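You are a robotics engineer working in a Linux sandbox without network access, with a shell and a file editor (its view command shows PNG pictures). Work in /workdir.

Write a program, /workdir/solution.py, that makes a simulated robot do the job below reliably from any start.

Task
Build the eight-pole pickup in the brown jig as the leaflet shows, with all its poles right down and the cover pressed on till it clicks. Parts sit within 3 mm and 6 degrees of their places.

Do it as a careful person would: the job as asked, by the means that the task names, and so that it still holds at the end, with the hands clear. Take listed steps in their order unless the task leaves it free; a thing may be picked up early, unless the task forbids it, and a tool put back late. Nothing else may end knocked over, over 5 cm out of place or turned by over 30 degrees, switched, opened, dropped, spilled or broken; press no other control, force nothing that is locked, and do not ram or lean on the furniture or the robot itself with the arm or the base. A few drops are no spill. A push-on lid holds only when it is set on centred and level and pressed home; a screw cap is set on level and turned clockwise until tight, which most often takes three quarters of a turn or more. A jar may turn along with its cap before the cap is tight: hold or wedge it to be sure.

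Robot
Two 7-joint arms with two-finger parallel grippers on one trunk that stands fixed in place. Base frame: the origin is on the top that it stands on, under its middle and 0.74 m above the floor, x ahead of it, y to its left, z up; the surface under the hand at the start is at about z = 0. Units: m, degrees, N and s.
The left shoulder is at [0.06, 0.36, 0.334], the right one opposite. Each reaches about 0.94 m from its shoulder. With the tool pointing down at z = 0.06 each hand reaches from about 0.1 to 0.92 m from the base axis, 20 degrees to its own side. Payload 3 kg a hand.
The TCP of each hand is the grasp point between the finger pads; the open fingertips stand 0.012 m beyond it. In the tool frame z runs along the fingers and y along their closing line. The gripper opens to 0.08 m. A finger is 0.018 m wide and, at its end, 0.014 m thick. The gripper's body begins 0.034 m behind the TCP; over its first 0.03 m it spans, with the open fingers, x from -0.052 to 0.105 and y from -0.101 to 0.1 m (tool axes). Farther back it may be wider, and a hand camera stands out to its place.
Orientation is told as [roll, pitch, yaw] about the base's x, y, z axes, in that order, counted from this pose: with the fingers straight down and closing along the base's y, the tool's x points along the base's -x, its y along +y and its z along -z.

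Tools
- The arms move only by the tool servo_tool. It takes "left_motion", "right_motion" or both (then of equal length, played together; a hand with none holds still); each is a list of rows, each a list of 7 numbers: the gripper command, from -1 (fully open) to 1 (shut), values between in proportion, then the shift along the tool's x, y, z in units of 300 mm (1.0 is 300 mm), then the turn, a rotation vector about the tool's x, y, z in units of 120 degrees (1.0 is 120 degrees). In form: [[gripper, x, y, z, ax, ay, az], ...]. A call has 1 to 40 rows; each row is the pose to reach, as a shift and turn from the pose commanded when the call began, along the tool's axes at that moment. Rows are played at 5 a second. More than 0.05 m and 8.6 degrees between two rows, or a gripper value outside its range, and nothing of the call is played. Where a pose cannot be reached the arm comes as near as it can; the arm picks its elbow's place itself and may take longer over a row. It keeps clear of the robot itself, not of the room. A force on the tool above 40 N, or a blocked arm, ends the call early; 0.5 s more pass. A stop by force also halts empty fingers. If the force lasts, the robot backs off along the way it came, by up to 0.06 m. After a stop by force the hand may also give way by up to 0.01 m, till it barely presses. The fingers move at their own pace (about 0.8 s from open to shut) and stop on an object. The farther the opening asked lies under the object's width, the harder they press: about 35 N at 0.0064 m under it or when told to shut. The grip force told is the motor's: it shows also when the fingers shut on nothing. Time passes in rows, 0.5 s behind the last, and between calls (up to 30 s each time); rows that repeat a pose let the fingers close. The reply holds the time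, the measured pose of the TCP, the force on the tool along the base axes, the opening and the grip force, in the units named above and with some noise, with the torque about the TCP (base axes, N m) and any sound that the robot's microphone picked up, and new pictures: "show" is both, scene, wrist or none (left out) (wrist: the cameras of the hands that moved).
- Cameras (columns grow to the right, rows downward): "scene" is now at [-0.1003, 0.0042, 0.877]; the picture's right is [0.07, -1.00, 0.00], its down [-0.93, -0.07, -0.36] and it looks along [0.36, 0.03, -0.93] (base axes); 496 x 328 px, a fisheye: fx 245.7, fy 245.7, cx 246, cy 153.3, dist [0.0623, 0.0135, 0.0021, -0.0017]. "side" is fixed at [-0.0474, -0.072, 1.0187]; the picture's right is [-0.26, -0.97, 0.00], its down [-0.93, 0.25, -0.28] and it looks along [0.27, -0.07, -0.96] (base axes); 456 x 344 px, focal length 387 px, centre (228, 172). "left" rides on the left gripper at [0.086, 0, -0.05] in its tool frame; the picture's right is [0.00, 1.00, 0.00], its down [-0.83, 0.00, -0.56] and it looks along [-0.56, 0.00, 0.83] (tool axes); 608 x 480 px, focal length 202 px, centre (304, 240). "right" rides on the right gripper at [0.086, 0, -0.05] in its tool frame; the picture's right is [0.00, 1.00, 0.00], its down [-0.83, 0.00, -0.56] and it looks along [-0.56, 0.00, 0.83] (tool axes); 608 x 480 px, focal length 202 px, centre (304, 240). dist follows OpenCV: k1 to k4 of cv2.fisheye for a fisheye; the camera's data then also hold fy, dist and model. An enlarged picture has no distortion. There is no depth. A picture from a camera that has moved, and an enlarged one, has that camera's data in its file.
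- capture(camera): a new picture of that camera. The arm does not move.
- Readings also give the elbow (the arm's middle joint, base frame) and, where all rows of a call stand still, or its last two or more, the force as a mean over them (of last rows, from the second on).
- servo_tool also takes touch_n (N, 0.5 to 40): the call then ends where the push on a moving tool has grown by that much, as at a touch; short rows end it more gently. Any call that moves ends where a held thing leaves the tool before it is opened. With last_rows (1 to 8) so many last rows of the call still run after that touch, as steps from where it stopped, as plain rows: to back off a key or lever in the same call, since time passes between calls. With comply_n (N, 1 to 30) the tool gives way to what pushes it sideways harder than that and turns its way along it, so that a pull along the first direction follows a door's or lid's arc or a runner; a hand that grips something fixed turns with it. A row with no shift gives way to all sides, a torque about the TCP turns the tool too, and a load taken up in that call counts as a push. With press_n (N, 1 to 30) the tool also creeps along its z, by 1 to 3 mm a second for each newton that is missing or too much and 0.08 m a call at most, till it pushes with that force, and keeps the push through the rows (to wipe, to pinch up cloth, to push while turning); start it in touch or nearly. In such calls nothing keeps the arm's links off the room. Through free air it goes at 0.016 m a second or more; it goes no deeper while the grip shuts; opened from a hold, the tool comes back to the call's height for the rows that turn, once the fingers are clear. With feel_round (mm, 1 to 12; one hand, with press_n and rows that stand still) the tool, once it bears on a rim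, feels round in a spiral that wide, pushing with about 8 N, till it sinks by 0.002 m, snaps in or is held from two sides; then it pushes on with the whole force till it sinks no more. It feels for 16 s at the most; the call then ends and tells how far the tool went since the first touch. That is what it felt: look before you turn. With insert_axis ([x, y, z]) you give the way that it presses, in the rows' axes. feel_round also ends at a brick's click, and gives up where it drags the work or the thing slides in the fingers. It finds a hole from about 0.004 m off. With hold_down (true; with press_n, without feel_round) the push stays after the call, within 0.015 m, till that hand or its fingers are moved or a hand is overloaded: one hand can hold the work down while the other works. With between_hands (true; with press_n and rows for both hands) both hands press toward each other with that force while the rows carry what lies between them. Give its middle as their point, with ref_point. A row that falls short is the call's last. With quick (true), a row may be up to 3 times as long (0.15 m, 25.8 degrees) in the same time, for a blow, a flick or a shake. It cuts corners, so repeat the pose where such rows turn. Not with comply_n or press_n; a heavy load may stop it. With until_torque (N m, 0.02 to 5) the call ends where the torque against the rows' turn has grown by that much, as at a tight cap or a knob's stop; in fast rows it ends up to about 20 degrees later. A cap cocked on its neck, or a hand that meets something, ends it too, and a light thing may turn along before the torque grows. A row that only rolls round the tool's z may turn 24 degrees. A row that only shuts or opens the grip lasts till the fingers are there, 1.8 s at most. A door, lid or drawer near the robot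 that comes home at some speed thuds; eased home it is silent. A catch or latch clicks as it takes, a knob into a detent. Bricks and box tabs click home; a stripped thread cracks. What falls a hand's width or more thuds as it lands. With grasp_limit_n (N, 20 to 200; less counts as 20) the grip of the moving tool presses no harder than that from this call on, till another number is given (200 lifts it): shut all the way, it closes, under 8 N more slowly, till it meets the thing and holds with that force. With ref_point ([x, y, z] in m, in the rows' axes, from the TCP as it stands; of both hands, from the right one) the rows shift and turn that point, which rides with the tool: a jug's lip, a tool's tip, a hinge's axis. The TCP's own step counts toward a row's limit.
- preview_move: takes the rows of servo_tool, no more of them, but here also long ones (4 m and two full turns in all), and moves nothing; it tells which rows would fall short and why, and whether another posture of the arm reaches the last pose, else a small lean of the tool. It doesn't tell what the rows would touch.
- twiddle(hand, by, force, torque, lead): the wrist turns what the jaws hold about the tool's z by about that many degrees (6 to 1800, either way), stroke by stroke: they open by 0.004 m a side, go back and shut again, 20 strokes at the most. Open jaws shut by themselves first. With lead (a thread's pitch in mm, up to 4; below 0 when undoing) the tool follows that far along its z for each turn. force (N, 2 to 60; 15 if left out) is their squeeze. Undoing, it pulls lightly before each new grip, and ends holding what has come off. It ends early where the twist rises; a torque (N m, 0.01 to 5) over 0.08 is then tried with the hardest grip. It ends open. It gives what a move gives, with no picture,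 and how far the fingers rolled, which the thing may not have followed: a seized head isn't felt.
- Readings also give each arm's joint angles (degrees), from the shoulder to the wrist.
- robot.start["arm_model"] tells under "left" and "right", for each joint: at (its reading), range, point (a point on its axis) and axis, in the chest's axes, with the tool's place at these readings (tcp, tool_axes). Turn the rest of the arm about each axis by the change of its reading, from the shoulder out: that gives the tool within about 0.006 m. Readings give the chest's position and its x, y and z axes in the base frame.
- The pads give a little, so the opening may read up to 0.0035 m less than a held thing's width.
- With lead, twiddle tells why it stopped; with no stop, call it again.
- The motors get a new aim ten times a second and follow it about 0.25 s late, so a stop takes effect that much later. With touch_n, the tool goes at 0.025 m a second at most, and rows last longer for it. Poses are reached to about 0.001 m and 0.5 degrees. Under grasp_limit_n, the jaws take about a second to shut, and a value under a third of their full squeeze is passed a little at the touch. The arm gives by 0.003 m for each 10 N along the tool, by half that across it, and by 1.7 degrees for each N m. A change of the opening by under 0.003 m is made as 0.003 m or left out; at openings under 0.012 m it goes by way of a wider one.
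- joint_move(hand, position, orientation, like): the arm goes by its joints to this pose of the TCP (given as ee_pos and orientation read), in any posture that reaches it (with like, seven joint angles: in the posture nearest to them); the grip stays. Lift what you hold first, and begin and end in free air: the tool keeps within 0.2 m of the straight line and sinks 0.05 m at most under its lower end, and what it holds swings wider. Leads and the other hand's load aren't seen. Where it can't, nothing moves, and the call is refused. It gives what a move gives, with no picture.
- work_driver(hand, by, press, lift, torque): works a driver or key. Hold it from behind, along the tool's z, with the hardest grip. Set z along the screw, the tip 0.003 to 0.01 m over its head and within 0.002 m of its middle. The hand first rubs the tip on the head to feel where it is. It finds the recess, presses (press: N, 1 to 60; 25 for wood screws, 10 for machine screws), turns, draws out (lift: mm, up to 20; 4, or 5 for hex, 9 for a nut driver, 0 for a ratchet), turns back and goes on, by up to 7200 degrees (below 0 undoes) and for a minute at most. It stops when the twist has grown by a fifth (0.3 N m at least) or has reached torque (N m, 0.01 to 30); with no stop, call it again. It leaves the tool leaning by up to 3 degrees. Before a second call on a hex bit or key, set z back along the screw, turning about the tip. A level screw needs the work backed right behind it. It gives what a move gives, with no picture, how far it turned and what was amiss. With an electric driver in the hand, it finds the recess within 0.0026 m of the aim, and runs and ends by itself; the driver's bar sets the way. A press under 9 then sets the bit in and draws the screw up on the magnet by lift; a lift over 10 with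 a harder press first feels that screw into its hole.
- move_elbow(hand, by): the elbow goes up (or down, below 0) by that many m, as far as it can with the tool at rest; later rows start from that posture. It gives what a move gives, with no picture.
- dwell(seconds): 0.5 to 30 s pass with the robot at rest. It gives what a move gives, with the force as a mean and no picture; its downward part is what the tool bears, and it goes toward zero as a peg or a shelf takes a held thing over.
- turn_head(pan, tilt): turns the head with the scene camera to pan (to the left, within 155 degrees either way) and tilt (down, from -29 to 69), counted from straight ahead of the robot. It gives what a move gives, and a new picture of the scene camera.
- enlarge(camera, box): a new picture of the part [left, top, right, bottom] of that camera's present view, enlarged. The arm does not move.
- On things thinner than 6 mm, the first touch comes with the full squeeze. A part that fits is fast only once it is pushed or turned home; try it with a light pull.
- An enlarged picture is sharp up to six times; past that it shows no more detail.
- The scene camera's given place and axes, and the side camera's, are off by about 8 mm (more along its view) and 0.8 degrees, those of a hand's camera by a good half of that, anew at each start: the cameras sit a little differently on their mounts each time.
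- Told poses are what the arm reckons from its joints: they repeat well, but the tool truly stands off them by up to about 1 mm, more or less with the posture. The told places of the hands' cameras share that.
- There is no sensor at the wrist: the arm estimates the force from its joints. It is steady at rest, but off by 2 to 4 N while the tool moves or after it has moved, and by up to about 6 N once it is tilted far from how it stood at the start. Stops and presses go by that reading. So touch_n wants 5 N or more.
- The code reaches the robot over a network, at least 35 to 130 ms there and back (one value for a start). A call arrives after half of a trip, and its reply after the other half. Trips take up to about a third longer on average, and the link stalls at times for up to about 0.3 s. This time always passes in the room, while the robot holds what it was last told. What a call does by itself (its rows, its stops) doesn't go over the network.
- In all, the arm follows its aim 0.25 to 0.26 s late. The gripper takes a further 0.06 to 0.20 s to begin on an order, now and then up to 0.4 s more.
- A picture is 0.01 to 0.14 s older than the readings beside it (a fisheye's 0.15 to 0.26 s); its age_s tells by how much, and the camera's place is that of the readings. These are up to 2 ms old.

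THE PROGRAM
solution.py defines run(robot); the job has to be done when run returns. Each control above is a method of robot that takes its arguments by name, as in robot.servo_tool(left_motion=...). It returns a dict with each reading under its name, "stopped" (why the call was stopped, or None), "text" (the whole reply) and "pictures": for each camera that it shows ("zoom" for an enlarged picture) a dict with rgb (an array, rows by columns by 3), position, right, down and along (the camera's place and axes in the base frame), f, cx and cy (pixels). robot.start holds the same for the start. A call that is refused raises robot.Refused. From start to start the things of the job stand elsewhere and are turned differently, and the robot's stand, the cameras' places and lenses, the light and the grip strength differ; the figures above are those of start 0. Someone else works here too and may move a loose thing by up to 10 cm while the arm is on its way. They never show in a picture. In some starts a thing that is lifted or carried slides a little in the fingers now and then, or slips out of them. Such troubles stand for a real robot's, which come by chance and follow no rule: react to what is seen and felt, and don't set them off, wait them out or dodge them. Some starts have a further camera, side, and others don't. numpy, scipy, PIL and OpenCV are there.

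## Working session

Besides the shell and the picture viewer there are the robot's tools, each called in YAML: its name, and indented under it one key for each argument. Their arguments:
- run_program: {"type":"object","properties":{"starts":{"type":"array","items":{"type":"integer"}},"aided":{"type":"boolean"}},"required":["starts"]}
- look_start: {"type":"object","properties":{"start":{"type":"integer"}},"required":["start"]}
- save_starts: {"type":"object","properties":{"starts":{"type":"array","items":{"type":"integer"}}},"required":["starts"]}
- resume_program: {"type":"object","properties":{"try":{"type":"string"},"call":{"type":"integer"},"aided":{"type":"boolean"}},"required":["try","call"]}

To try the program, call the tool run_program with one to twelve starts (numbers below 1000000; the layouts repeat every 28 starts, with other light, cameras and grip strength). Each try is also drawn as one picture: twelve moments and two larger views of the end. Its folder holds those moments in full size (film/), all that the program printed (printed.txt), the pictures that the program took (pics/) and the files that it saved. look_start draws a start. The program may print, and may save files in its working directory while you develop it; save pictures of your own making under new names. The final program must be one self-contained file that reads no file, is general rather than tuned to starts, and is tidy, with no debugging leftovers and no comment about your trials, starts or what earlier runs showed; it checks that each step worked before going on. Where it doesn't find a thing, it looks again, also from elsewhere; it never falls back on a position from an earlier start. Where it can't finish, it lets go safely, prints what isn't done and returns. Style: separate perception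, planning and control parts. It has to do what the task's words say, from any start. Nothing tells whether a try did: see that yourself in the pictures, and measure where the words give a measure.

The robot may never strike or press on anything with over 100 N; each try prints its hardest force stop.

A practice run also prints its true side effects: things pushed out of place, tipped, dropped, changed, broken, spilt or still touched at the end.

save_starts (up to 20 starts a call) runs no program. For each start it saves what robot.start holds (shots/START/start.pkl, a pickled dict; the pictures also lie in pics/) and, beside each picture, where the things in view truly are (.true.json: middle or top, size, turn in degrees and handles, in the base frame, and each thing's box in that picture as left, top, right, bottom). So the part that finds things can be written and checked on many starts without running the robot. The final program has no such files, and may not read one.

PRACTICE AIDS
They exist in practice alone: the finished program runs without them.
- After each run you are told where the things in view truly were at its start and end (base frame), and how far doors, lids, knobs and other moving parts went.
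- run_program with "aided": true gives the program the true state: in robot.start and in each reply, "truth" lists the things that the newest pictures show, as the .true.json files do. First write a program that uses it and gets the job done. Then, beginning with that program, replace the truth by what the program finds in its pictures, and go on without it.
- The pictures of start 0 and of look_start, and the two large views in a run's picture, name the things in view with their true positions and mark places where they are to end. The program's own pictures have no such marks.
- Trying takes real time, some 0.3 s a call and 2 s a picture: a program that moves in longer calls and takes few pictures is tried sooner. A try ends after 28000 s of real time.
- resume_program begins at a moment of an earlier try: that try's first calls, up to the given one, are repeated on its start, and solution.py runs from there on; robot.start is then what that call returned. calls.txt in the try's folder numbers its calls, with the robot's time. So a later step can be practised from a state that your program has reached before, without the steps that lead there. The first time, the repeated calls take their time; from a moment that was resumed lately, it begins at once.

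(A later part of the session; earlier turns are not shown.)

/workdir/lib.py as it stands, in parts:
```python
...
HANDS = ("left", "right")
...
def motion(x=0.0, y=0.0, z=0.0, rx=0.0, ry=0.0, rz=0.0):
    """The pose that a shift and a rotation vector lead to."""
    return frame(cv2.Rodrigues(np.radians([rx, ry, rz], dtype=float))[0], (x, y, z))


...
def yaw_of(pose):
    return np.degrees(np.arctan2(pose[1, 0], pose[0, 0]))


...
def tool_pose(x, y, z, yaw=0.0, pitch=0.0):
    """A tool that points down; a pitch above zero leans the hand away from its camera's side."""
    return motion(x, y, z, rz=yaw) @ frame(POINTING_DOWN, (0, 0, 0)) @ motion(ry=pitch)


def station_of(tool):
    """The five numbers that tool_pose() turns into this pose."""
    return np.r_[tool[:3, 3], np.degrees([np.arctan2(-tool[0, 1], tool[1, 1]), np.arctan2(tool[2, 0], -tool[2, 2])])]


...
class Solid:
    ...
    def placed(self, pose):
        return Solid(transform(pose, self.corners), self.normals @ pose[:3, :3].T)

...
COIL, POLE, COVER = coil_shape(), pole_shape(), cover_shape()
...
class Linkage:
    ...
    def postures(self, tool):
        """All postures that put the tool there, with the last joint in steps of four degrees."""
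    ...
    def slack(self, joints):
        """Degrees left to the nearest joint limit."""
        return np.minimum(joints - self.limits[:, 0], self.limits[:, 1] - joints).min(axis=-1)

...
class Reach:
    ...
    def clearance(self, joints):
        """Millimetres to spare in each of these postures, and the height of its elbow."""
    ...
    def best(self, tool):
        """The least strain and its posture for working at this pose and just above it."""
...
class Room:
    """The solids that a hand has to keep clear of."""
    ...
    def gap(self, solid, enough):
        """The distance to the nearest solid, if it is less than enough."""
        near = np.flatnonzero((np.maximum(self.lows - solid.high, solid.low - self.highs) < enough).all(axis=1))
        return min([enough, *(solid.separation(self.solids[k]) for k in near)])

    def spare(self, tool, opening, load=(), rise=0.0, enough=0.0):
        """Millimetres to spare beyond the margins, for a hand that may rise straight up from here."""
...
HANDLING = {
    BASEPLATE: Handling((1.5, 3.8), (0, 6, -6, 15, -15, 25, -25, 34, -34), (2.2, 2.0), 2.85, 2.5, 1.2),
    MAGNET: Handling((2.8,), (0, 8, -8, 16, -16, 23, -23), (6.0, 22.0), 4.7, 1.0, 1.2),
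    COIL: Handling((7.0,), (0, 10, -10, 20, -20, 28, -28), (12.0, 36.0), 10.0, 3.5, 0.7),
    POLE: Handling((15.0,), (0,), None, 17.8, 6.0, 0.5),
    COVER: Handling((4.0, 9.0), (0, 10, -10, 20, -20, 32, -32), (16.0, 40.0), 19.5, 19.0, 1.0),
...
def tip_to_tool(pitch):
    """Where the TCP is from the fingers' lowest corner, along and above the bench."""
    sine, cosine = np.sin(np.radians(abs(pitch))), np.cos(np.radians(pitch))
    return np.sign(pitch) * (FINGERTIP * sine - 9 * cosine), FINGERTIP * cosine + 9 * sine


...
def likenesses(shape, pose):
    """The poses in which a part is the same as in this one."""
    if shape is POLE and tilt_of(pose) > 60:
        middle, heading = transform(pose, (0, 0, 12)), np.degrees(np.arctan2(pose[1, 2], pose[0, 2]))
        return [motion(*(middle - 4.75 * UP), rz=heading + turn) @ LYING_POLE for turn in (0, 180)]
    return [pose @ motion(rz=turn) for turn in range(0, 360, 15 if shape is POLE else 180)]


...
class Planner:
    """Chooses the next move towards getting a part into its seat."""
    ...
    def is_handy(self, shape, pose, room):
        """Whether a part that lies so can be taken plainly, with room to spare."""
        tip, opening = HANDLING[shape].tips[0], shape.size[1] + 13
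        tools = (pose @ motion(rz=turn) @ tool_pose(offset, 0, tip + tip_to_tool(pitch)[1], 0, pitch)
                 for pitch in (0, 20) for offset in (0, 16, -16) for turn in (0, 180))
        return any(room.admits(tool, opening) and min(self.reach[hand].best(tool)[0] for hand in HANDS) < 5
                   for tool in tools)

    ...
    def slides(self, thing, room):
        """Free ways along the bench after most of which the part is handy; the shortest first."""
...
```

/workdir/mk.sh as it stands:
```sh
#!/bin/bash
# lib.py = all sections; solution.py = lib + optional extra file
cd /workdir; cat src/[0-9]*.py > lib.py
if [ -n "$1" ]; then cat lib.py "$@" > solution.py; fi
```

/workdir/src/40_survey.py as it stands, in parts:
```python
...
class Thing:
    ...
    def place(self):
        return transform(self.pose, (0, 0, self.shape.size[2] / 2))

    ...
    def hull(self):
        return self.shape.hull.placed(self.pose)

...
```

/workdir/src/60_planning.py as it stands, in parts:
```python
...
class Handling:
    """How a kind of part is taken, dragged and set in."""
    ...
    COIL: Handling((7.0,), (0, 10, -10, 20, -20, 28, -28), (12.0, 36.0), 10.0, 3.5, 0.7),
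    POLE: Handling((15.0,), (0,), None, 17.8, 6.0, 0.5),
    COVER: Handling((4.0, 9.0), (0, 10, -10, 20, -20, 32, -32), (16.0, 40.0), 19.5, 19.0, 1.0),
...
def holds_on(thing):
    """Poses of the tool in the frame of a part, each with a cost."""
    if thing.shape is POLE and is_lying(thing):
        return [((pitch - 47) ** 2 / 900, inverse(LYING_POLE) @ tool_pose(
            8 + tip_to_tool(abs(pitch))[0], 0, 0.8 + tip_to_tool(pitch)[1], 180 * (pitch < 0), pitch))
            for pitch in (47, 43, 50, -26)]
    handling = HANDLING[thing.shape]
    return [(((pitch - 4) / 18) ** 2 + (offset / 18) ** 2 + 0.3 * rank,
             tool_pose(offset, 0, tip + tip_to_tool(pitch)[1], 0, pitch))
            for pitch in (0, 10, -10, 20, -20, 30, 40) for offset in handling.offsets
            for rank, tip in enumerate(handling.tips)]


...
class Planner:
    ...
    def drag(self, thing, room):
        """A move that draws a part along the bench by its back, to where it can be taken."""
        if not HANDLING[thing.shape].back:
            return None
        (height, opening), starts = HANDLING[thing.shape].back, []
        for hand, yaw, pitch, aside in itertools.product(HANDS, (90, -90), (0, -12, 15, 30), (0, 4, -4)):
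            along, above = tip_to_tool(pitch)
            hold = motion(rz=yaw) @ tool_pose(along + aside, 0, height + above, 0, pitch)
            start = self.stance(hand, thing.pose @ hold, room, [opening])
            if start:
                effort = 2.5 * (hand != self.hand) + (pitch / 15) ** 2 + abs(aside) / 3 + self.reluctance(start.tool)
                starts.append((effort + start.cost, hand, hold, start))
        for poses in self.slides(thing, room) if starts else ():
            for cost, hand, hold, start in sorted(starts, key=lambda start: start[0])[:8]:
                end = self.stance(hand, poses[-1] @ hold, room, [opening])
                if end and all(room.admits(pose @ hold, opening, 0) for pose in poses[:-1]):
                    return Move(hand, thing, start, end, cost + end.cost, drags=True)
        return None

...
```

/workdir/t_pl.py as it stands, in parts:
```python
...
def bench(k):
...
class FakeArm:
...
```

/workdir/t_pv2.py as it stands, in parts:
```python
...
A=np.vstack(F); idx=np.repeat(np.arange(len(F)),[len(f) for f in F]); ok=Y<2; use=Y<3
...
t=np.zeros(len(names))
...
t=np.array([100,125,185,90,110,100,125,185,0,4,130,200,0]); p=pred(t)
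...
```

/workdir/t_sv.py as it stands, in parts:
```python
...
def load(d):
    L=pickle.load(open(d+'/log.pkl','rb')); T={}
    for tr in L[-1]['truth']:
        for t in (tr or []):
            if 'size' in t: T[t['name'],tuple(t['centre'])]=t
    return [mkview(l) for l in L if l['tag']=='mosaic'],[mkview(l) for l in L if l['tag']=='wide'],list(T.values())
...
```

View /workdir/start0/pics/000_scene.png

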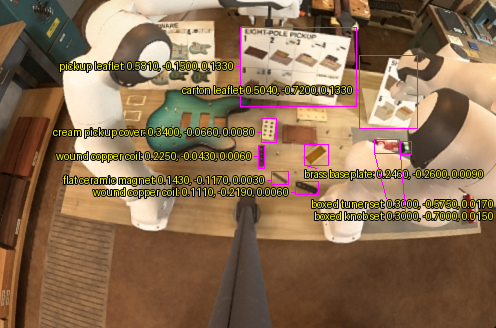

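```bash
cd /workdir; cat lay.py off.py; ls v | head -50; ls shots/1 shots/1/pics; ls runs
```

```text
import json,glob,numpy as np,cv2,pickle
def things(s):
    T={}
    for ss in (s,s+28):
      for f in glob.glob(f'shots/{ss}/pics/*.true.json'):
        for t in json.load(open(f))['things']:
            k=(t['name'],tuple(t['centre']))
            T[k]=t
      break
    return list(T.values())
def plot(s,sc=500):
    im=np.full((int(.75*sc),int(1.0*sc),3),235,'u1')
    px=lambda x,y:(int((0.15-y)*sc),int((0.72-x)*sc))
    col={'brass':(0,170,220),'flat':(60,60,60),'wound':(20,70,170),'steel':(200,0,200),'cream':(150,200,150),'pickup':(200,200,200),'carton':(200,200,200)}
    for t in things(s):
        if 'size' not in t: print(s,t); continue
        c=t['centre'];a=np.radians(t.get('yaw',0));L,W=t['size'][0]/2,t['size'][1]/2
        P=[px(c[0]+np.cos(a)*i*L-np.sin(a)*j*W,c[1]+np.sin(a)*i*L+np.cos(a)*j*W) for i,j in((1,1),(1,-1),(-1,-1),(-1,1))]
        cv2.fillPoly(im,[np.array(P)],col.get(t['name'].split()[0],(200,150,100)))
    cv2.circle(im,px(.06,-.36),int(.09*sc),(0,0,0),1);cv2.circle(im,px(.06,-.36),int(.25*sc),(0,0,255),1);cv2.circle(im,px(.06,.36),int(.8*sc),(255,0,0),1);cv2.circle(im,px(0,0),10,(0,0,0),1)
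    n=sum('pole' in t['name'] for t in things(s))
    cv2.putText(im,f'{s} np{n}',(5,20),0,.6,(0,0,0),2); cv2.rectangle(im,(0,0),im.shape[1::-1],(0,0,0),1)
    return im
if __name__=='__main__':
    import off
    cv2.imwrite('v/lay_a.png',off.tile([plot(s) for s in range(16)],4))
    cv2.imwrite('v/lay_b.png',off.tile([plot(s) for s in range(16,32)],4))
import pickle,cv2,numpy as np
from scipy.optimize import least_squares
from scipy.spatial.transform import Rotation as Rot
from scipy.ndimage import map_coordinates
R0=np.diag([-1.,1,-1])
RC=np.array([[0,1,0],[-0.8265,0,-0.563],[-0.563,0,0.8265]]).T
U,_,Vt=np.linalg.svd(RC); RC=U@Vt
def camT(l,src='cam'):
    p=l['pic']
    R=np.array([p['right'],p['down'],p['along']]).T
    U,_,Vt=np.linalg.svd(R); R=U@Vt
    if src=='cam': return R,np.array(p['position'])
    Rt=R@RC.T
    return R,np.array(l['st'][l['hand']+'_ee_pos'])+Rt@[0.086,0,-0.05]
def cam(l,he,src='cam',dv=None):
    R,t=camT(l,src); R2=R@Rot.from_rotvec(he[3:6]).as_matrix(); t2=t+R@he[:3]
    if dv is not None:
        t2=t2+dv[:3]; R2=Rot.from_rotvec(dv[3:]).as_matrix()@R2
    p=l['pic']; fs=1+(he[6] if len(he)>6 else 0)
    return R2,t2,p['f']*fs,p['cx']-.5,p['cy']-.5
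def proj(c,X):
    R,t,f,cx,cy=c; q=(X-t)@R
    return np.c_[cx+f*q[:,0]/q[:,2],cy+f*q[:,1]/q[:,2]]
def back(c,uv,z):
    R,t,f,cx,cy=c; uv=np.atleast_2d(uv); d=np.c_[(uv[:,0]-cx)/f,(uv[:,1]-cy)/f,np.ones(len(uv))]@R.T
    return t+d*((z-t[2])/d[:,2])[:,None]
def img(l):
    if 'f32' not in l: l['f32']=cv2.GaussianBlur((l['pic']['rgb'].astype('f4')/160)**2.2,(0,0),0.8)
    return l['f32']
def match(l,c,P,T,w):
    uv=proj(c,P); d=proj(c,P+T*1e-4)-uv; d/=np.linalg.norm(d,axis=1)[:,None]; n=np.c_[-d[:,1],d[:,0]]
    s=np.arange(-w-1,w+1.01,0.5); I=img(l)
    prof=0
    for k in (-1.5,0,1.5):
        q=(uv[:,None]+n[:,None]*s[None,:,None]+k*d[:,None]).astype('f4')
        prof=prof+cv2.remap(I,q[...,0],q[...,1],cv2.INTER_CUBIC,borderMode=cv2.BORDER_REPLICATE)/3
    g=np.linalg.norm(prof[:,2:]-prof[:,:-2],axis=2); s=s[1:-1]
    i=np.argmax(g[:,1:-1]*np.exp(-.5*(s[1:-1]/w)**2),1)+1; a=np.arange(len(P))
    for _ in range(2): i=np.clip(i+(g[a,i+1]>g[a,i])*1-(g[a,i-1]>g[a,i])*1,1,len(s)-2)
    y0,y1,y2=g[a,i-1],g[a,i],g[a,i+1]; off=s[i]+0.5*np.clip(0.5*(y0-y2)/np.minimum(y0-2*y1+y2,-1e-9),-.5,.5)
    ok=(uv[:,0]>w+2)&(uv[:,0]<606-w)&(uv[:,1]>w+2)&(uv[:,1]<478-w)&(y1>0.008)&(y1>=y0)&(y1>=y2)
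    return uv+n*off[:,None],n,ok,y1
def circle(c,r,n=24):
    a=np.arange(n)*2*np.pi/n
    return np.array(c)+r*np.c_[np.cos(a),np.sin(a),0*a],np.c_[-np.sin(a),np.cos(a),0*a]
def line(a,b,n=20):
    a=np.array(a,float);b=np.array(b,float);s=(np.arange(n)+.5)/n
    return a+s[:,None]*(b-a),np.tile((b-a)/np.linalg.norm(b-a),(n,1))
def cat(es): return np.vstack([e[0] for e in es]),np.vstack([e[1] for e in es])
def place(PT,x,y,yaw):
    R=Rot.from_euler('z',yaw,degrees=True).as_matrix()
    return (PT[0]@R.T+[x,y,0])/1e3,PT[1]@R.T
def rect(l,c,x,y,yaw,z,W,H,res=0.1):
    g=np.mgrid[-H/2:H/2:res,-W/2:W/2:res]; sh=g[0].shape
    X,_=place((np.c_[g[1].ravel(),-g[0].ravel(),np.full(g[0].size,z)],np.zeros((1,3))),x,y,yaw)
    uv=proj(c,X).astype('f4').reshape(*sh,2)
    return cv2.remap(l['pic']['rgb'][:,:,::-1].copy(),uv[...,0],uv[...,1],cv2.INTER_CUBIC)
def grid(im,W,H,res=0.1,step=5):
    im=im.copy()
    for x in np.arange(-(W//2//step)*step,W/2,step):
        u=int(round((x+W/2)/res)); cv2.line(im,(u,0),(u,8),(0,255,255),1); cv2.putText(im,f'{x:g}',(u-8,20),0,0.35,(0,255,255))
    for y in np.arange(-(H//2//step)*step,H/2,step):
        v=int(round((H/2-y)/res)); cv2.line(im,(0,v),(8,v),(0,255,255),1); cv2.putText(im,f'{y:g}',(10,v+4),0,0.35,(0,255,255))
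    return im
np.set_printoptions(suppress=True,precision=3,linewidth=170)
def solve(res_img,res_prior,x,xs,it=4,c=0.7):
    """IRLS Gauss-Newton with numeric Jacobian; robust on image residuals only"""
    for _ in range(it):
        r=res_img(x); w=1/np.sqrt(1+(r/c)**2); F=lambda x:np.r_[w*res_img(x),res_prior(x)]
        f=F(x); J=np.array([(F(x+np.eye(len(x))[i]*xs[i]*1e-3)-f)/1e-3 for i in range(len(x))]).T
        x=x-np.linalg.solve(J.T@J+1e-3*np.eye(len(x)),J.T@f)*xs
    return x,r,np.sqrt(np.diag(np.linalg.inv(J.T@J+1e-3*np.eye(len(x)))))*xs
def draw(l,c,P,ok=None):
    im=l['pic']['rgb'][:,:,::-1].copy()
    for i,u in enumerate(np.clip(proj(c,P),-999,999)): cv2.circle(im,(int(u[0]*16),int(u[1]*16)),10,(0,255,0) if ok is None or ok[i] else (255,0,255),-1,cv2.LINE_AA,4)
    return im
def tile(ims,n,f=1):
    ims=list(ims)+[ims[0]*0]*(-len(ims)%n)
    im=np.vstack([np.hstack(ims[i:i+n]) for i in range(0,len(ims),n)])
    return im if f==1 else cv2.resize(im,None,fx=f,fy=f,interpolation=cv2.INTER_AREA)
a.png
d_base.png
d_coil.png
d_cover.png
d_jig.png
d_magnet.png
d_pole.png
lay_a.png
lay_b.png
leaf.png
parts.png
side_a.png
side_b.png
t.png
t2.png
shots/1:
pics
start.pkl

shots/1/pics:
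000_left.json
000_left.png
000_left.true.json
000_right.json
000_right.png
000_right.true.json
000_scene.json
000_scene.png
000_scene.true.json
000_side.json
000_side.png
000_side.true.json
003_start0
004_start0
005_start0
006_start2
007_start0
007_start4
008_start0
009_start0
010_start0
010_start12
010_start2
010_start3
011_start0
011_start1
011_start10
011_start11
011_start2
011_start3
011_start4
011_start5
011_start6
011_start7
011_start8
011_start9
```

View /workdir/v/lay_a.png

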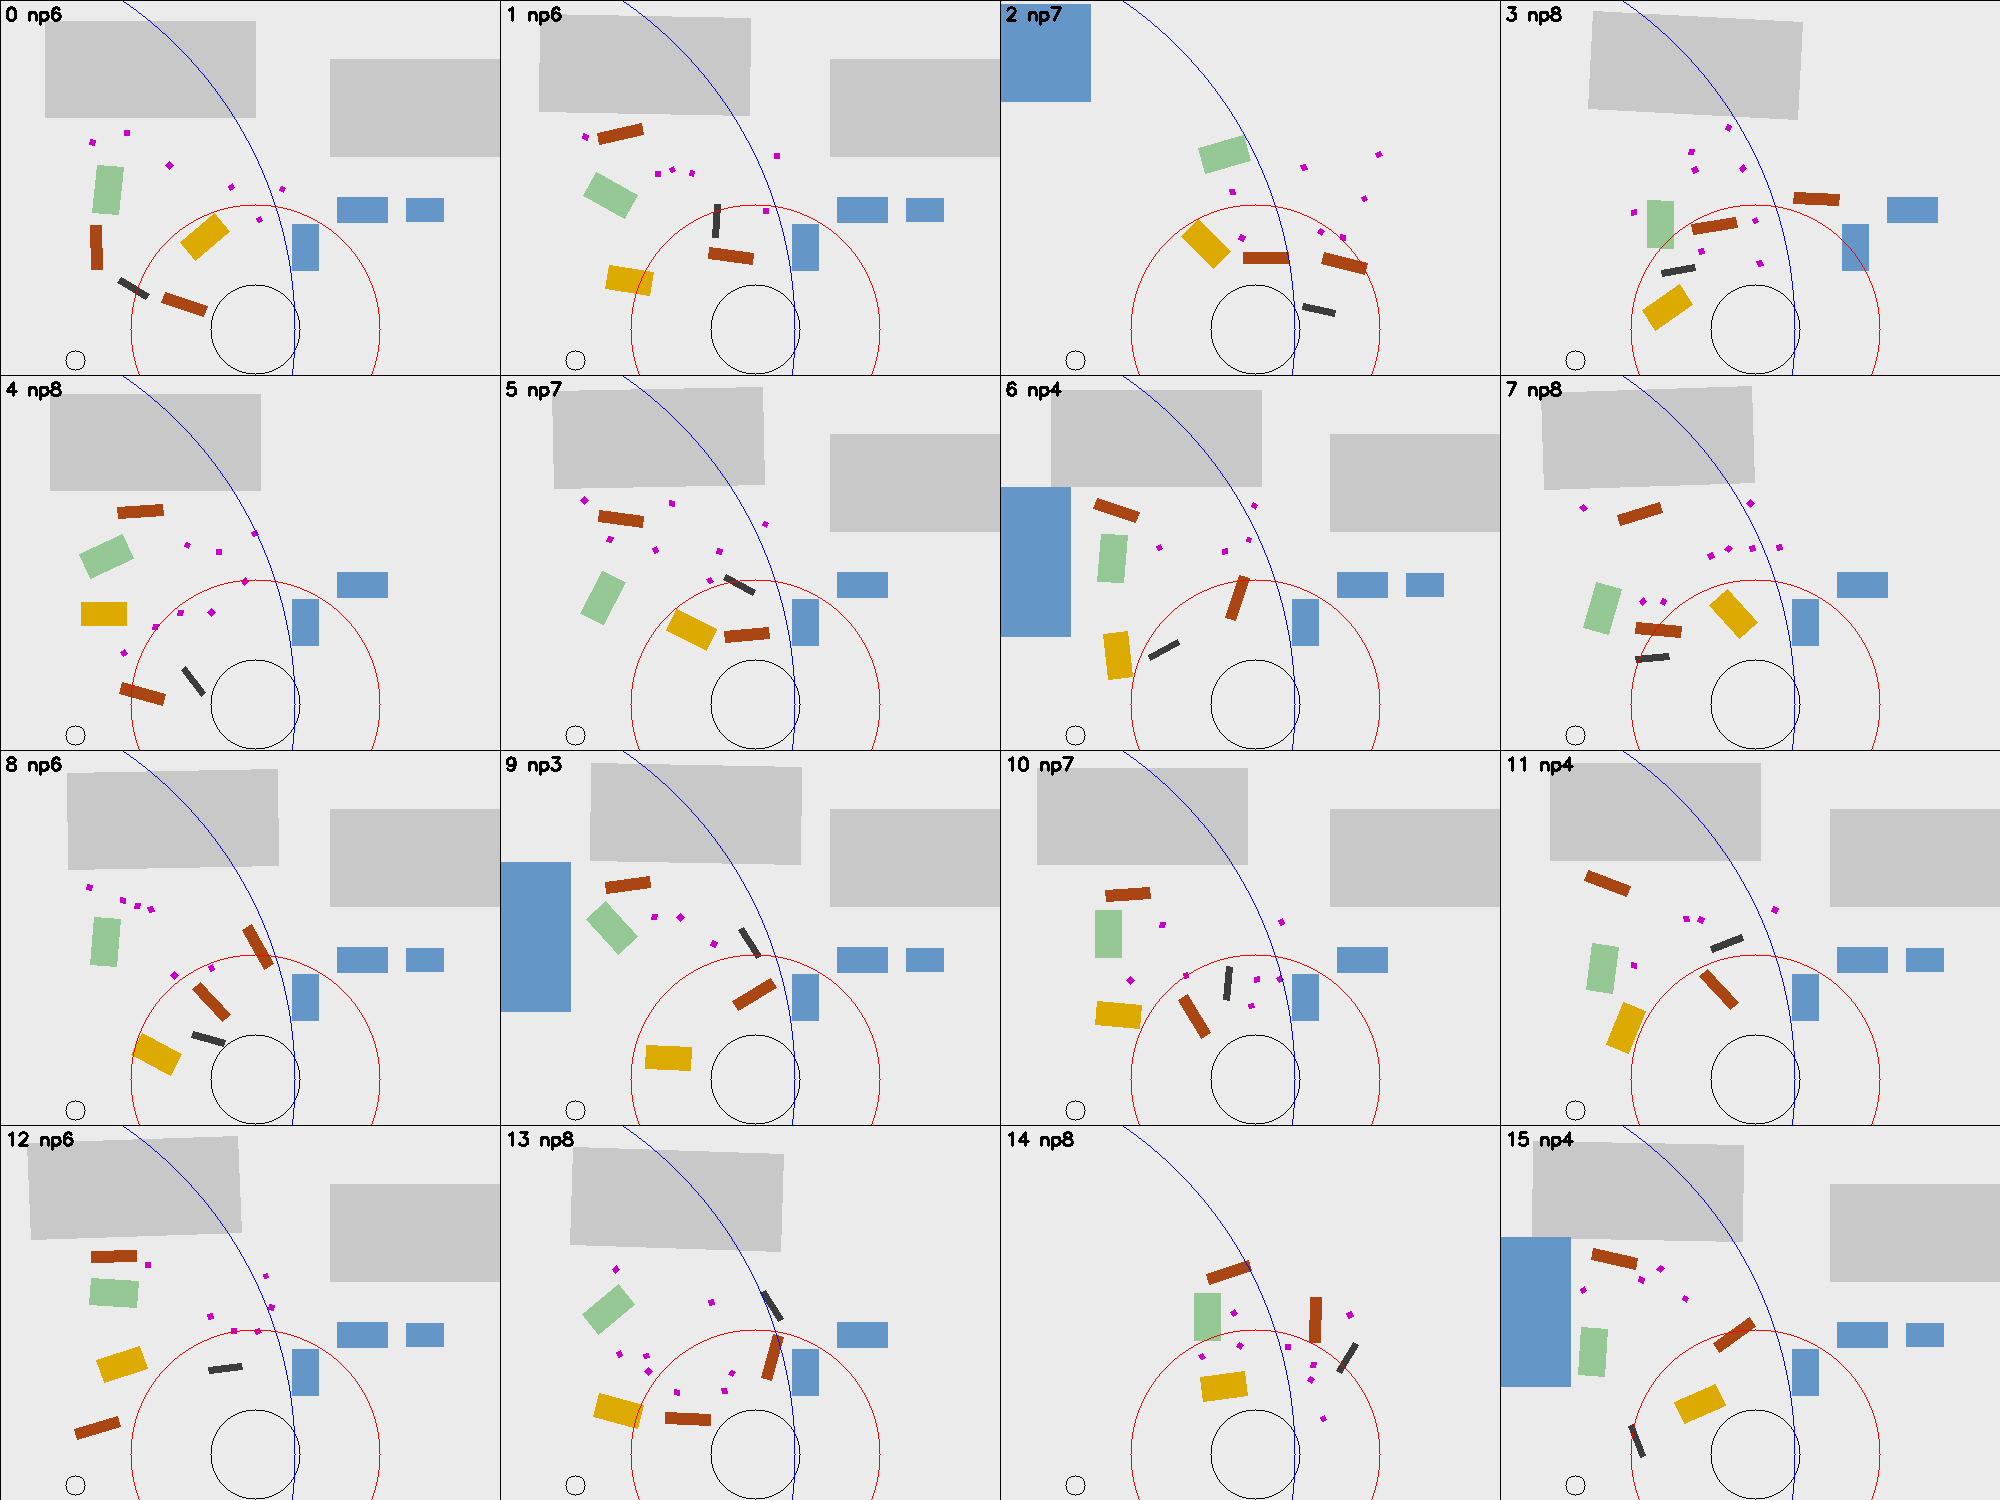

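```bash
cd /workdir; cat > t_f.py <<'EOF'
from t_pl import *
np.set_printoptions(suppress=True,precision=0,linewidth=200)
for k,sh,xy in ((1,POLE,(157,-275)),(3,POLE,(192,-369)),(2,COIL,(204,-381)),(5,COIL,(199,-344)),(27,POLE,(463,-16))):
    st=pickle.load(open(f'shots/{k}/start.pkl','rb')); b=bench(k); A={h:FakeArm(st,h) for h in HANDS}; P=Planner(b,A)
    th=min(b.loose,key=lambda t:np.linalg.norm(t.place[:2]-xy)); print(k,th.shape.name,th.place,yaw_of(th.pose), 'shoulders',A['left'].linkage.shoulder,A['right'].linkage.shoulder)
    b.loose=[t for t in b.loose if t is th or t.shape is POLE or (t.shape is COVER)]
    room=Room(b,[th]); res=[]
    for h in HANDS:
      for pitch in (-35,-28,-20,-10,0,10,20,30,40,50):
        for off in HANDLING[sh].offsets:
          for pose in likenesses(sh,th.pose):
            T=pose@tool_pose(off,0,HANDLING[sh].tips[0]+tip_to_tool(pitch)[1],0,pitch)
            sp=room.spare(T,sh.size[1]+7,enough=10)
            Q=A[h].linkage.postures(T)
            if not len(Q) or sp<-3: continue
            c,e=P.reach[h].clearance(Q); sl=A[h].linkage.slack(Q); m=np.minimum(np.minimum(c,(sl-2)*3),(Q[:,3]-33)*3); i=m.argmax()
            res.append((m[i],h,station_of(T),sp,c[i],sl[i],Q[i],P.reach[h].best(T)[0]))
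    res.sort(key=lambda r:-min(r[0],r[3]*4+10))
    for h in HANDS:
      for r in [r for r in res if r[1]==h][:4]: print('  ',f'{r[0]:.0f}',r[1],r[2],f'room {r[3]:.1f} clr {r[4]:.0f} slack {r[5]:.0f}',r[6],f'{r[7]:.1f}')
EOF
./mk.sh; OMP_NUM_THREADS=1 python t_f.py
```

```text
1 pole [ 157. -275.   13.] 2.8143037823747143e-09 shoulders [ 60. 360. 334.] [  60. -360.  334.]
   10 left [ 157. -275.   31. -135.  -35.] room 5.0 clr 10 slack 58 [  74.   41.    6.  109.   70.   27. -121.] 1.1
   5 left [ 157. -275.   31. -120.  -35.] room 5.0 clr 5 slack 31 [ 35.  56.  38. 116. -41.  -2. -25.] 1.9
   4 left [ 157. -275.   31. -165.  -35.] room 2.2 clr 4 slack 48 [ 100.   51.  -31.   98.   72.   63. -137.] 2.2
   2 left [ 157. -275.   31. -135.  -28.] room 10.0 clr 2 slack 57 [  89.   42.  -10.  108.   69.   30. -113.] 2.4
   5 right [ 157. -275.   31. -120.  -35.] room 5.0 clr 5 slack 4 [ -64.   74.   68.  170.  -85.   95. -137.] inf
   5 right [ 157. -275.   31. -135.  -35.] room 5.0 clr 9 slack 4 [ -64.   58.   68.  170.  -75.   76. -133.] inf
   2 right [ 157. -275.   31. -135.  -28.] room 10.0 clr 2 slack 3 [-107.  -37.  143.  154. -144.  -30.  -45.] inf
   2 right [ 157. -275.   31.  180.  -35.] room 3.4 clr 2 slack 3 [-12.  42.  35. 150. 159. -30.  43.] inf
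3 pole [ 192. -369.   12.] 3.531578261481117e-09 shoulders [ 60. 360. 334.] [  60. -360.  334.]
   6 left [ 192. -369.   30.  180.  -28.] room 1.4 clr 6 slack 12 [ 41.  87.  66.  60. -45.  70. -93.] 1.6
   3 left [ 192. -369.   30.  165.  -28.] room 5.4 clr 3 slack 8 [  49.   91.   71.   43.  -49.   84. -109.] 3.2
   2 left [ 192. -369.   29.   -0.   50.] room -1.4 clr 2 slack 6 [ 49.  93.  62.  36. -18.  83.  71.] inf
   1 left [ 192. -369.   30. -165.  -28.] room 1.3 clr 1 slack 6 [ 33.  93.  75.  69. -59.  64. -73.] 2.6
   7 right [ 192. -369.   30.  165.  -35.] room 3.2 clr 9 slack 4 [-120.   67.   66.  170.  -78.   82. -125.] inf
   6 right [ 192. -369.   30.  180.  -28.] room 1.4 clr 6 slack 4 [-25.  35.  29. 152. 149. -29.  35.] inf
   3 right [ 192. -369.   30.  165.  -28.] room 5.4 clr 3 slack 4 [-41.  37.  38. 153. 145. -29.  47.] inf
   3 right [ 192. -369.   30.  150.  -35.] room 3.7 clr 4 slack 3 [-123.   58.   64.  171.  -73.   68. -121.] inf
2 coil [ 204. -381.    6.] 90.66398067892995 shoulders [ 60. 360. 334.] [  60. -360.  334.]
   -53 left [ 203. -353.   22.   91.   50.] room -2.3 clr -53 slack 2 [-117.  -57. -161.   82.  162.    5.   -5.] inf
   -55 left [ 203. -353.   22.   91.   40.] room -1.0 clr -55 slack 1 [-115.  -62. -161.   69.  163.  -12.   -5.] inf
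   -56 left [ 203. -353.   22.  -89.  -35.] room -0.0 clr -56 slack 2 [-113.  -66. -160.   60.  162.  -22. -185.] inf
   -22 right [ 204. -409.   22.  -89.   50.] room 0.9 clr -22 slack 5 [-47.  17.   2. 169.  48.  46.  -5.] inf
   -53 right [ 203. -353.   22.   91.   50.] room -2.3 clr -53 slack 2 [ 29.  17.   5. 172. -64.  47.  11.] inf
   -55 right [ 203. -353.   22.   91.   40.] room -1.0 clr -55 slack 1 [  47.   41.   13.  160.  119.  -32. -145.] inf
   -56 right [ 203. -353.   22.  -89.  -35.] room -0.0 clr -56 slack 3 [ 43.  37.  16. 165. 110. -30.  43.] inf
5 coil [ 199. -344.    7.] 94.31889389666348 shoulders [ 60. 360. 334.] [  60. -360.  334.]
27 pole [463. -16.  12.] -51.0 shoulders [ 60. 360. 334.] [  60. -360.  334.]
   81 left [463. -16.  30.  99.  40.] room -0.0 clr 81 slack 29 [-94. -43. 135. 129. 119.  49.  47.] 0.7
   30 left [ 463.  -16.   29. -171.  -20.] room -0.2 clr 30 slack 36 [ -89.  -59.  122.  109.   69.   73. -173.] 0.1
   30 left [463. -16.  29.   9.  20.] room -0.2 clr 30 slack 40 [-89. -59. 122. 109.  68.  73.   7.] 0.1
   93 left [463. -16.  28. -21. -10.] room -0.2 clr 93 slack 41 [ 53.  32.  -9. 131.   2.   8.  23.] 0.0
   80 right [463. -16.  30.  99.  40.] room -0.0 clr 80 slack 49 [ 87.  50. -40. 109.   2.  57. -49.] 0.2
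   30 right [ 463.  -16.   29. -171.  -20.] room -0.2 clr 30 slack 20 [  91.   58.  -57.  111.   61.   71. -189.] 0.0
   30 right [463. -16.  29.   9.  20.] room -0.2 clr 30 slack 41 [ 91.  58. -57. 111.  61.  71.  -9.] 0.0
   100 right [463. -16.  28. -21. -10.] room -0.2 clr 100 slack 42 [ 65.  32. -20. 132.   6.  14.  63.] 0.1
```

```bash
cd /workdir; python - <<'EOF'
import re
p='src/60_planning.py'; s=open(p).read()
s=s.replace("for pitch in (0, 10, -10, 20, -20, 30, 40) for offset in handling.offsets","for pitch in (0, 10, -10, 20, -20, 30, -27, 40, -33) for offset in handling.offsets")
s=s.replace("POLE: Handling((15.0,),","POLE: Handling((15.0, 18.5),")
s=s.replace("(0, -12, 15, 30), (0, 4, -4)","(0, -12, 15, -22, 30, -28, 42), (0, 4, -4)")
open(p,'w').write(s)
EOF
./mk.sh; (OMP_NUM_THREADS=1 python t_pl.py 1 3 27 > /tmp/a.txt &  OMP_NUM_THREADS=1 python t_pl.py 5 2 > /tmp/b.txt; wait); cat /tmp/a.txt /tmp/b.txt
```

```text
1 Lba0 Lma1 Lco8p30 L~co0 Lco1 Lpo0 Lpo0 Lpo0 Lpo0 Lpo1 Lpo1 Lpo2p20 Lpo6p-27 Lco0 14s
3 Lba1 Lma1 Lco8p30 L~co0 Lco3p20 Lpo0 Lpo0 Lpo0 Lpo0 Lpo0 Lpo0 Lpo1 Lpo5p-27 Lco1 15s
27 Lba1 Lma0 Lco5p20 L~co2p-22 Lco1 Lpo0 Lpo0 Lpo0 Lpo4p-20 Lco0 8s
5 Lba0 Lma0 L~co0 Lco0 L~co8p-22 Lco1 Lpo0 Lpo0 Lpo0 Lpo1 Lpo0 Lpo0 Lpo1p20 Lpo1 Lco0 17s
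2 Lba1 R>ma16p40(17s) Lma4 R>co10p40(47s) Lco4 FAIL coil[array([ 204., -381.])]
```

```bash
cd /workdir; cat > t_f.py <<'EOF'
from t_pl import *
np.set_printoptions(suppress=True,precision=0,linewidth=200)
for k,sh,xy in ((2,COIL,(204,-381)),):
    st=pickle.load(open(f'shots/{k}/start.pkl','rb')); b=bench(k); A={h:FakeArm(st,h) for h in HANDS}; P=Planner(b,A)
    print('jig',b.jig.place,yaw_of(b.jig.pose),[(t.shape.name,t.place,round(yaw_of(t.pose))) for t in b.fixtures+b.loose+b.leaflets])
    th=min(b.loose,key=lambda t:np.linalg.norm(t.place[:2]-xy))
    b.loose=[t for t in b.loose if t is th or t.shape is POLE or (t.shape is COVER)]
    room=Room(b,[th]); res=[]
    for h in HANDS:
      for pitch in (-35,-28,-20,-10,0,10,20,30,40,50):
        for yaw in (90,-90,60,-60,120,-120):
          for al in (0,15,-15):
            along, above = tip_to_tool(pitch)
            T=th.pose@motion(x=al,rz=yaw)@tool_pose(along,0,12+above,0,pitch)
            sp=room.spare(T,36,enough=10)
            Q=A[h].linkage.postures(T)
            if not len(Q) or sp<-3: continue
            c,e=P.reach[h].clearance(Q); sl=A[h].linkage.slack(Q); m=np.minimum(np.minimum(c,(sl-2)*3),(Q[:,3]-33)*3); i=m.argmax()
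            res.append((m[i],h,station_of(T),sp,c[i],sl[i],Q[i],P.reach[h].best(T)[0]))
    res.sort(key=lambda r:-min(r[0],r[3]*4+10))
    for h in HANDS:
      for r in [r for r in res if r[1]==h][:8]: print('  ',f'{r[0]:.0f}',r[1],r[2],f'room {r[3]:.1f} clr {r[4]:.0f} slack {r[5]:.0f}',r[6],f'{r[7]:.1f}')
    print(A['left'].linkage.limits.T, A['right'].linkage.limits.T)
EOF
OMP_NUM_THREADS=1 python t_f.py; cat t_pv2.py
```

```text
jig [ 324. -395.    8.] 90.01190685781333 [('rack', array([ 426., -450.,    5.]), 90), ('box', array([ 224., -660.,   18.]), 0), ('box', array([ 299., -775.,   16.]), 90), ('cover', array([ 410., -298.,    7.]), 105), ('baseplate', array([ 231., -262.,    9.]), 45), ('coil', array([ 204., -381.,    6.]), 91), ('coil', array([ 192., -538.,    6.]), 76), ('magnet', array([  98., -488.,    2.]), 79), ('pole', array([ 411., -608.,   11.]), 0), ('pole', array([ 424., -543.,   11.]), 0), ('pole', array([ 255., -491.,   12.]), 0), ('pole', array([ 243., -333.,   12.]), 0), ('pole', array([ 384., -458.,   11.]), 0), ('pole', array([ 335., -314.,   12.]), 0), ('pole', array([ 244., -536.,   11.]), 0), ('pole', array([ 323., -579.,   11.]), 0), ('leaflet', array([ 589., -330.,  133.]), 1), ('leaflet', array([ 504., -911.,  133.]), 0), ('leaflet', array([616., 179., 133.]), 0)]
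   16 left [ 202. -396.   27. -179.  -28.] room 1.3 clr 16 slack 11 [-118.  -79. -153.   41.   -0.   71. -109.] 2.5
   14 left [ 201. -381.   27. -179.  -28.] room 1.3 clr 14 slack 13 [-122.  -73. -151.   54.   -1.   65. -109.] 0.7
   9 left [ 201. -367.   27. -149.  -28.] room 1.3 clr 9 slack 9 [-125.  -60. -155.   81.   10.   37.  -89.] 1.1
   5 left [ 199. -396.   26. -179.  -20.] room 10.0 clr 5 slack 9 [-117.  -73. -155.   50.   -5.   64. -105.] 2.1
   5 left [ 199. -366.   26. -179.  -20.] room 10.0 clr 5 slack 10 [-122.  -65. -154.   67.   -5.   57. -105.] 1.7
   11 left [ 202. -382.   27. -149.  -28.] room -1.5 clr 11 slack 7 [-122.  -62. -157.   76.   11.   40.  -89.] 0.8
   15 left [ 201. -366.   27. -179.  -28.] room -1.5 clr 15 slack 10 [ -92.  -69.  154.   59.   55.   74. -129.] 0.4
   4 left [ 199. -381.   26. -179.  -20.] room 10.0 clr 4 slack 9 [-119.  -69. -155.   60.   -5.   60. -105.] 2.0
   17 right [ 207. -396.   27.    1.   50.] room 1.4 clr 17 slack 11 [  8.  18. -13. 163.  -2.  49.  -5.] 1.0
   16 right [ 207. -381.   27.    1.   50.] room 1.4 clr 16 slack 10 [ 11.  18. -13. 164.   1.  49.  -5.] 1.1
   17 right [ 207. -366.   27.    1.   50.] room 1.4 clr 17 slack 10 [ 14.  17. -13. 164.   5.  49.  -5.] 1.1
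   9 right [ 201. -367.   27. -149.  -28.] room 1.3 clr 9 slack 7 [ 10.  33.   8. 151. 156. -26.  11.] inf
   8 right [ 202. -396.   27. -179.  -28.] room 1.3 clr 16 slack 5 [  15.   36.  -27.  149. -159.  -28.  -33.] inf
   7 right [ 201. -381.   27. -179.  -28.] room 1.3 clr 14 slack 4 [-19.  34.  19. 149. 156. -29.  23.] inf
   5 right [ 199. -396.   26. -179.  -20.] room 10.0 clr 5 slack 13 [  15.   30.  -31.  156. -151.  -20.  -45.] 8.0
   5 right [ 200. -394.   26.  151.  -20.] room 10.0 clr 5 slack 11 [   1.   29.  -30.  158. -139.  -22.  -41.] 8.0
[[-164.  -99. -164.    6. -164.  -33. -209.]
 [ 164.   99.  164.  174.  164.  179.  119.]] [[-164.  -99. -164.    6. -164.  -33. -209.]
 [ 164.   99.  164.  174.  164.  179.  119.]]
import pickle,re
from lib import *
np.set_printoptions(suppress=True,precision=0,linewidth=200)
PV=pickle.load(open('pv.pkl','rb'))
def seg(P,a,b):
    d=b-a; t=(((P-a)*d).sum(-1)/(d*d).sum(-1)).clip(0,1); return np.linalg.norm(P-a-t[...,None]*d,axis=-1)
H=np.vstack([s.corners for s in BODY_SOLIDS[:3]]); 
H=np.vstack([H,[(x,0,z) for x in (-31,31) for z in (-60,-110)]])
m0=np.array([0,0,0.]);m1=np.array([-130,0,850.])
F=[];Y=[];LK={};INFO=[]
for p in PV:
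    h=p['hand']; o='left' if h=='right' else 'right'
    lk=Linkage(p['start'],h); s=p['r'].get(h+' hand would fall short')
    y=0 if s is None else 1 if 'another posture' in s else 2 if 'no clear' in s else 3
    Q=lk.postures(p['T']); P,_=lk.skeleton(Q); T=p['T']
    own=np.array([60,360 if h=='left' else -360,0.]); oth=own*(1,-1,1); up=np.array([0,0,333.])
    hp=transform(T,H)[None]; fl=transform(T,[(0,0,-130),(0,0,-207),(0,0,-250)])[None]
    W=P[:,5][:,None]; E=P[:,3][:,None]; S=P[:,1][:,None]; fore=W+(E-W)*np.array([0,.15,.3,.5,.75,1])[None,:,None]
    n=len(Q); b=lambda d:np.broadcast_to(d.min(-1),(n,))
    f=np.stack([b(seg(hp,own,own+up)),b(seg(fl,own,own+up)),b(seg(fore[:,:3],own,own+up)),b(seg(hp,m0,m1)),b(seg(fl,m0,m1)),
       b(seg(hp,oth,oth+up)),b(seg(fl,oth,oth+up)),b(seg(fore,oth,oth+up)),b(seg(hp,W+(E-W)*.2,E)),lk.slack(Q),b(seg(fore,m0,m1)),P[:,3,2],b(seg(fl,W+(E-W)*.4,E))],1)
    F.append(f);Y.append(y);INFO.append((h,p['par'],s,Q))
pickle.dump((F,Y,INFO),open('pvf.pkl','wb'))
Y=np.array(Y); print(np.bincount(Y))
names='hand-col fl-col fore-col hand-mast fl-mast hand-oth fl-oth fore-oth hand-fore slack mast elbowz fl-fore'.split()
A=np.vstack(F); idx=np.repeat(np.arange(len(F)),[len(f) for f in F]); ok=Y<2; use=Y<3
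def pred(t): return np.bincount(idx,(A>t).all(1),len(F))>0
def loss(t):
    p=pred(t); return (p&~ok&use).sum()+(~p&ok).sum()
t=np.zeros(len(names))
for it in range(2):
    for k in range(len(t)):
        g=np.arange(0,260,3.) if k!=9 else np.arange(0,15.); l=[]
        for v in g: u=t.copy(); u[k]=v; l.append(loss(u))
        t[k]=g[np.argmin(l)]
    p=pred(t); print(dict(zip(names,t.astype(int).tolist())),'false ok',(p&~ok&use).sum(),'false no',(~p&ok).sum(),'of',ok.sum(),(~ok).sum())
for i in np.flatnonzero(p&~ok)[:0]: print(INFO[i][0],np.array(INFO[i][1]),(F[i]>t).all(1).sum(),re.sub(r'short by.*degrees;','',INFO[i][2])[10:130])

for u in ([95,115,180,70,90,95,115,180,0,3,120,0,0],[100,125,185,90,110,100,125,185,0,4,130,200,0],[105,135,190,100,120,105,135,190,0,4,140,250,0]):
    p=pred(np.array(u)); print(u,'false ok',(p&~ok&use).sum(),'false no',(~p&ok).sum(),'servo ok but no',(~p&(Y==0)).sum())
t=np.array([100,125,185,90,110,100,125,185,0,4,130,200,0]); p=pred(t)
for i in np.flatnonzero(p&~ok)[:25]: print(INFO[i][0],np.array(INFO[i][1]),(F[i]>t).all(1).sum(),re.sub(r'short by.*degrees;','',INFO[i][2])[10:70],INFO[i][3][(F[i]>t).all(1)][np.argmax(F[i][(F[i]>t).all(1),11])])
# servo success against the highest elbow that is clear
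import collections
for h in HANDS:
    C=collections.defaultdict(list)
    for i in np.flatnonzero(p):
        if INFO[i][0]==h: g=(F[i]>t).all(1); C[int(np.abs(INFO[i][3][g][:,2]).min()//15)*15].append(Y[i])
    print(h,{k:np.bincount(v,minlength=3).tolist() for k,v in sorted(C.items())})
```

View /workdir/shots/2/pics/000_scene.png

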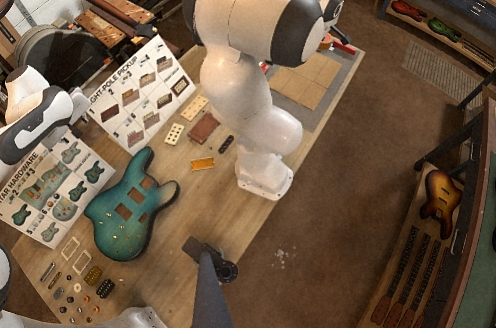

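```bash
cd /workdir; cat > t_f.py <<'EOF'
from t_pl import *
np.set_printoptions(suppress=True,precision=0,linewidth=200)
for k,sh,xy in ((2,COIL,(204,-381)),):
    st=pickle.load(open(f'shots/{k}/start.pkl','rb')); b=bench(k); A={h:FakeArm(st,h) for h in HANDS}; P=Planner(b,A)
    th=min(b.loose,key=lambda t:np.linalg.norm(t.place[:2]-xy))
    b.loose=[t for t in b.loose if t is th or t.shape is POLE or (t.shape is COVER)]
    room=Room(b,[th]); t0=time.time()
    for poses in P.slides(th,room): print(poses[-1][:2,3]-th.pose[:2,3],round(yaw_of(poses[-1])),end=';')
    print(time.time()-t0)
    for x in range(190,250,15):
      for y in range(-480,-240,20):
        print(x,y,''.join('#' if room.gap(COIL.hull.placed(motion(x,y,rz=a)),3)<1 else 'H' if P.is_handy(COIL,motion(x,y,rz=a),room) else '.' for a in range(15,180,15)),end=' | ')
      print()
EOF
OMP_NUM_THREADS=1 python t_f.py
```

```text
[24.  0.] 141;[14.  0.] 166;[14.  0.] 16;[12.  7.] 166;[12.  7.] 16;[ 7. 12.] 166;[12. -7.] 166;[12. -7.] 16;[36.  0.] 141;[24.  0.] 166;[24.  0.] 16;[21. 12.] 166;[ 12. -21.] 16;[ 21. -12.] 166;[ 21. -12.] 16;[31. 18.] 166;[ 18. -31.] 16;[ 31. -18.] 166;[ 31. -18.] 16;[ 0. 66.] 16;[ 0. 84.] 41;6.559756755828857
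190 -480 ........... | 190 -460 ........... | 190 -440 ........... | 190 -420 ........... | 190 -400 ........... | 190 -380 ........... | 190 -360 ........... | 190 -340 ........... | 190 -320 ........... | 190 -300 ..H........ | 190 -280 HHHH......H | 190 -260 HHHHHH....H | 
205 -480 ........H.. | 205 -460 ........... | 205 -440 .H......... | 205 -420 .H......... | 205 -400 ........... | 205 -380 H.H........ | 205 -360 H##......HH | 205 -340 ##H.......# | 205 -320 H........## | 205 -300 HHHHH....HH | 205 -280 HHHHHH...HH | 205 -260 HHHHHH...HH | 
220 -480 ........### | 220 -460 ........##. | 220 -440 .H......... | 220 -420 .H......... | 220 -400 HHH........ | 220 -380 HHH.....HHH | 220 -360 H####...H.H | 220 -340 ####......# | 220 -320 H..HH..#### | 220 -300 HHHHH.###HH | 220 -280 HHHHHH...HH | 220 -260 HHHHHHH..HH | 
235 -480 #.....##### | 235 -460 ......####. | 235 -440 ..H......HH | 235 -420 .HH........ | 235 -400 HHH.....HHH | 235 -380 HHHH##..HHH | 235 -360 HH#####.HHH | 235 -340 ########### | 235 -320 ########### | 235 -300 HHHH####HHH | 235 -280 HHHHHH..HHH | 235 -260 HHHHHHHHHHH | 
```

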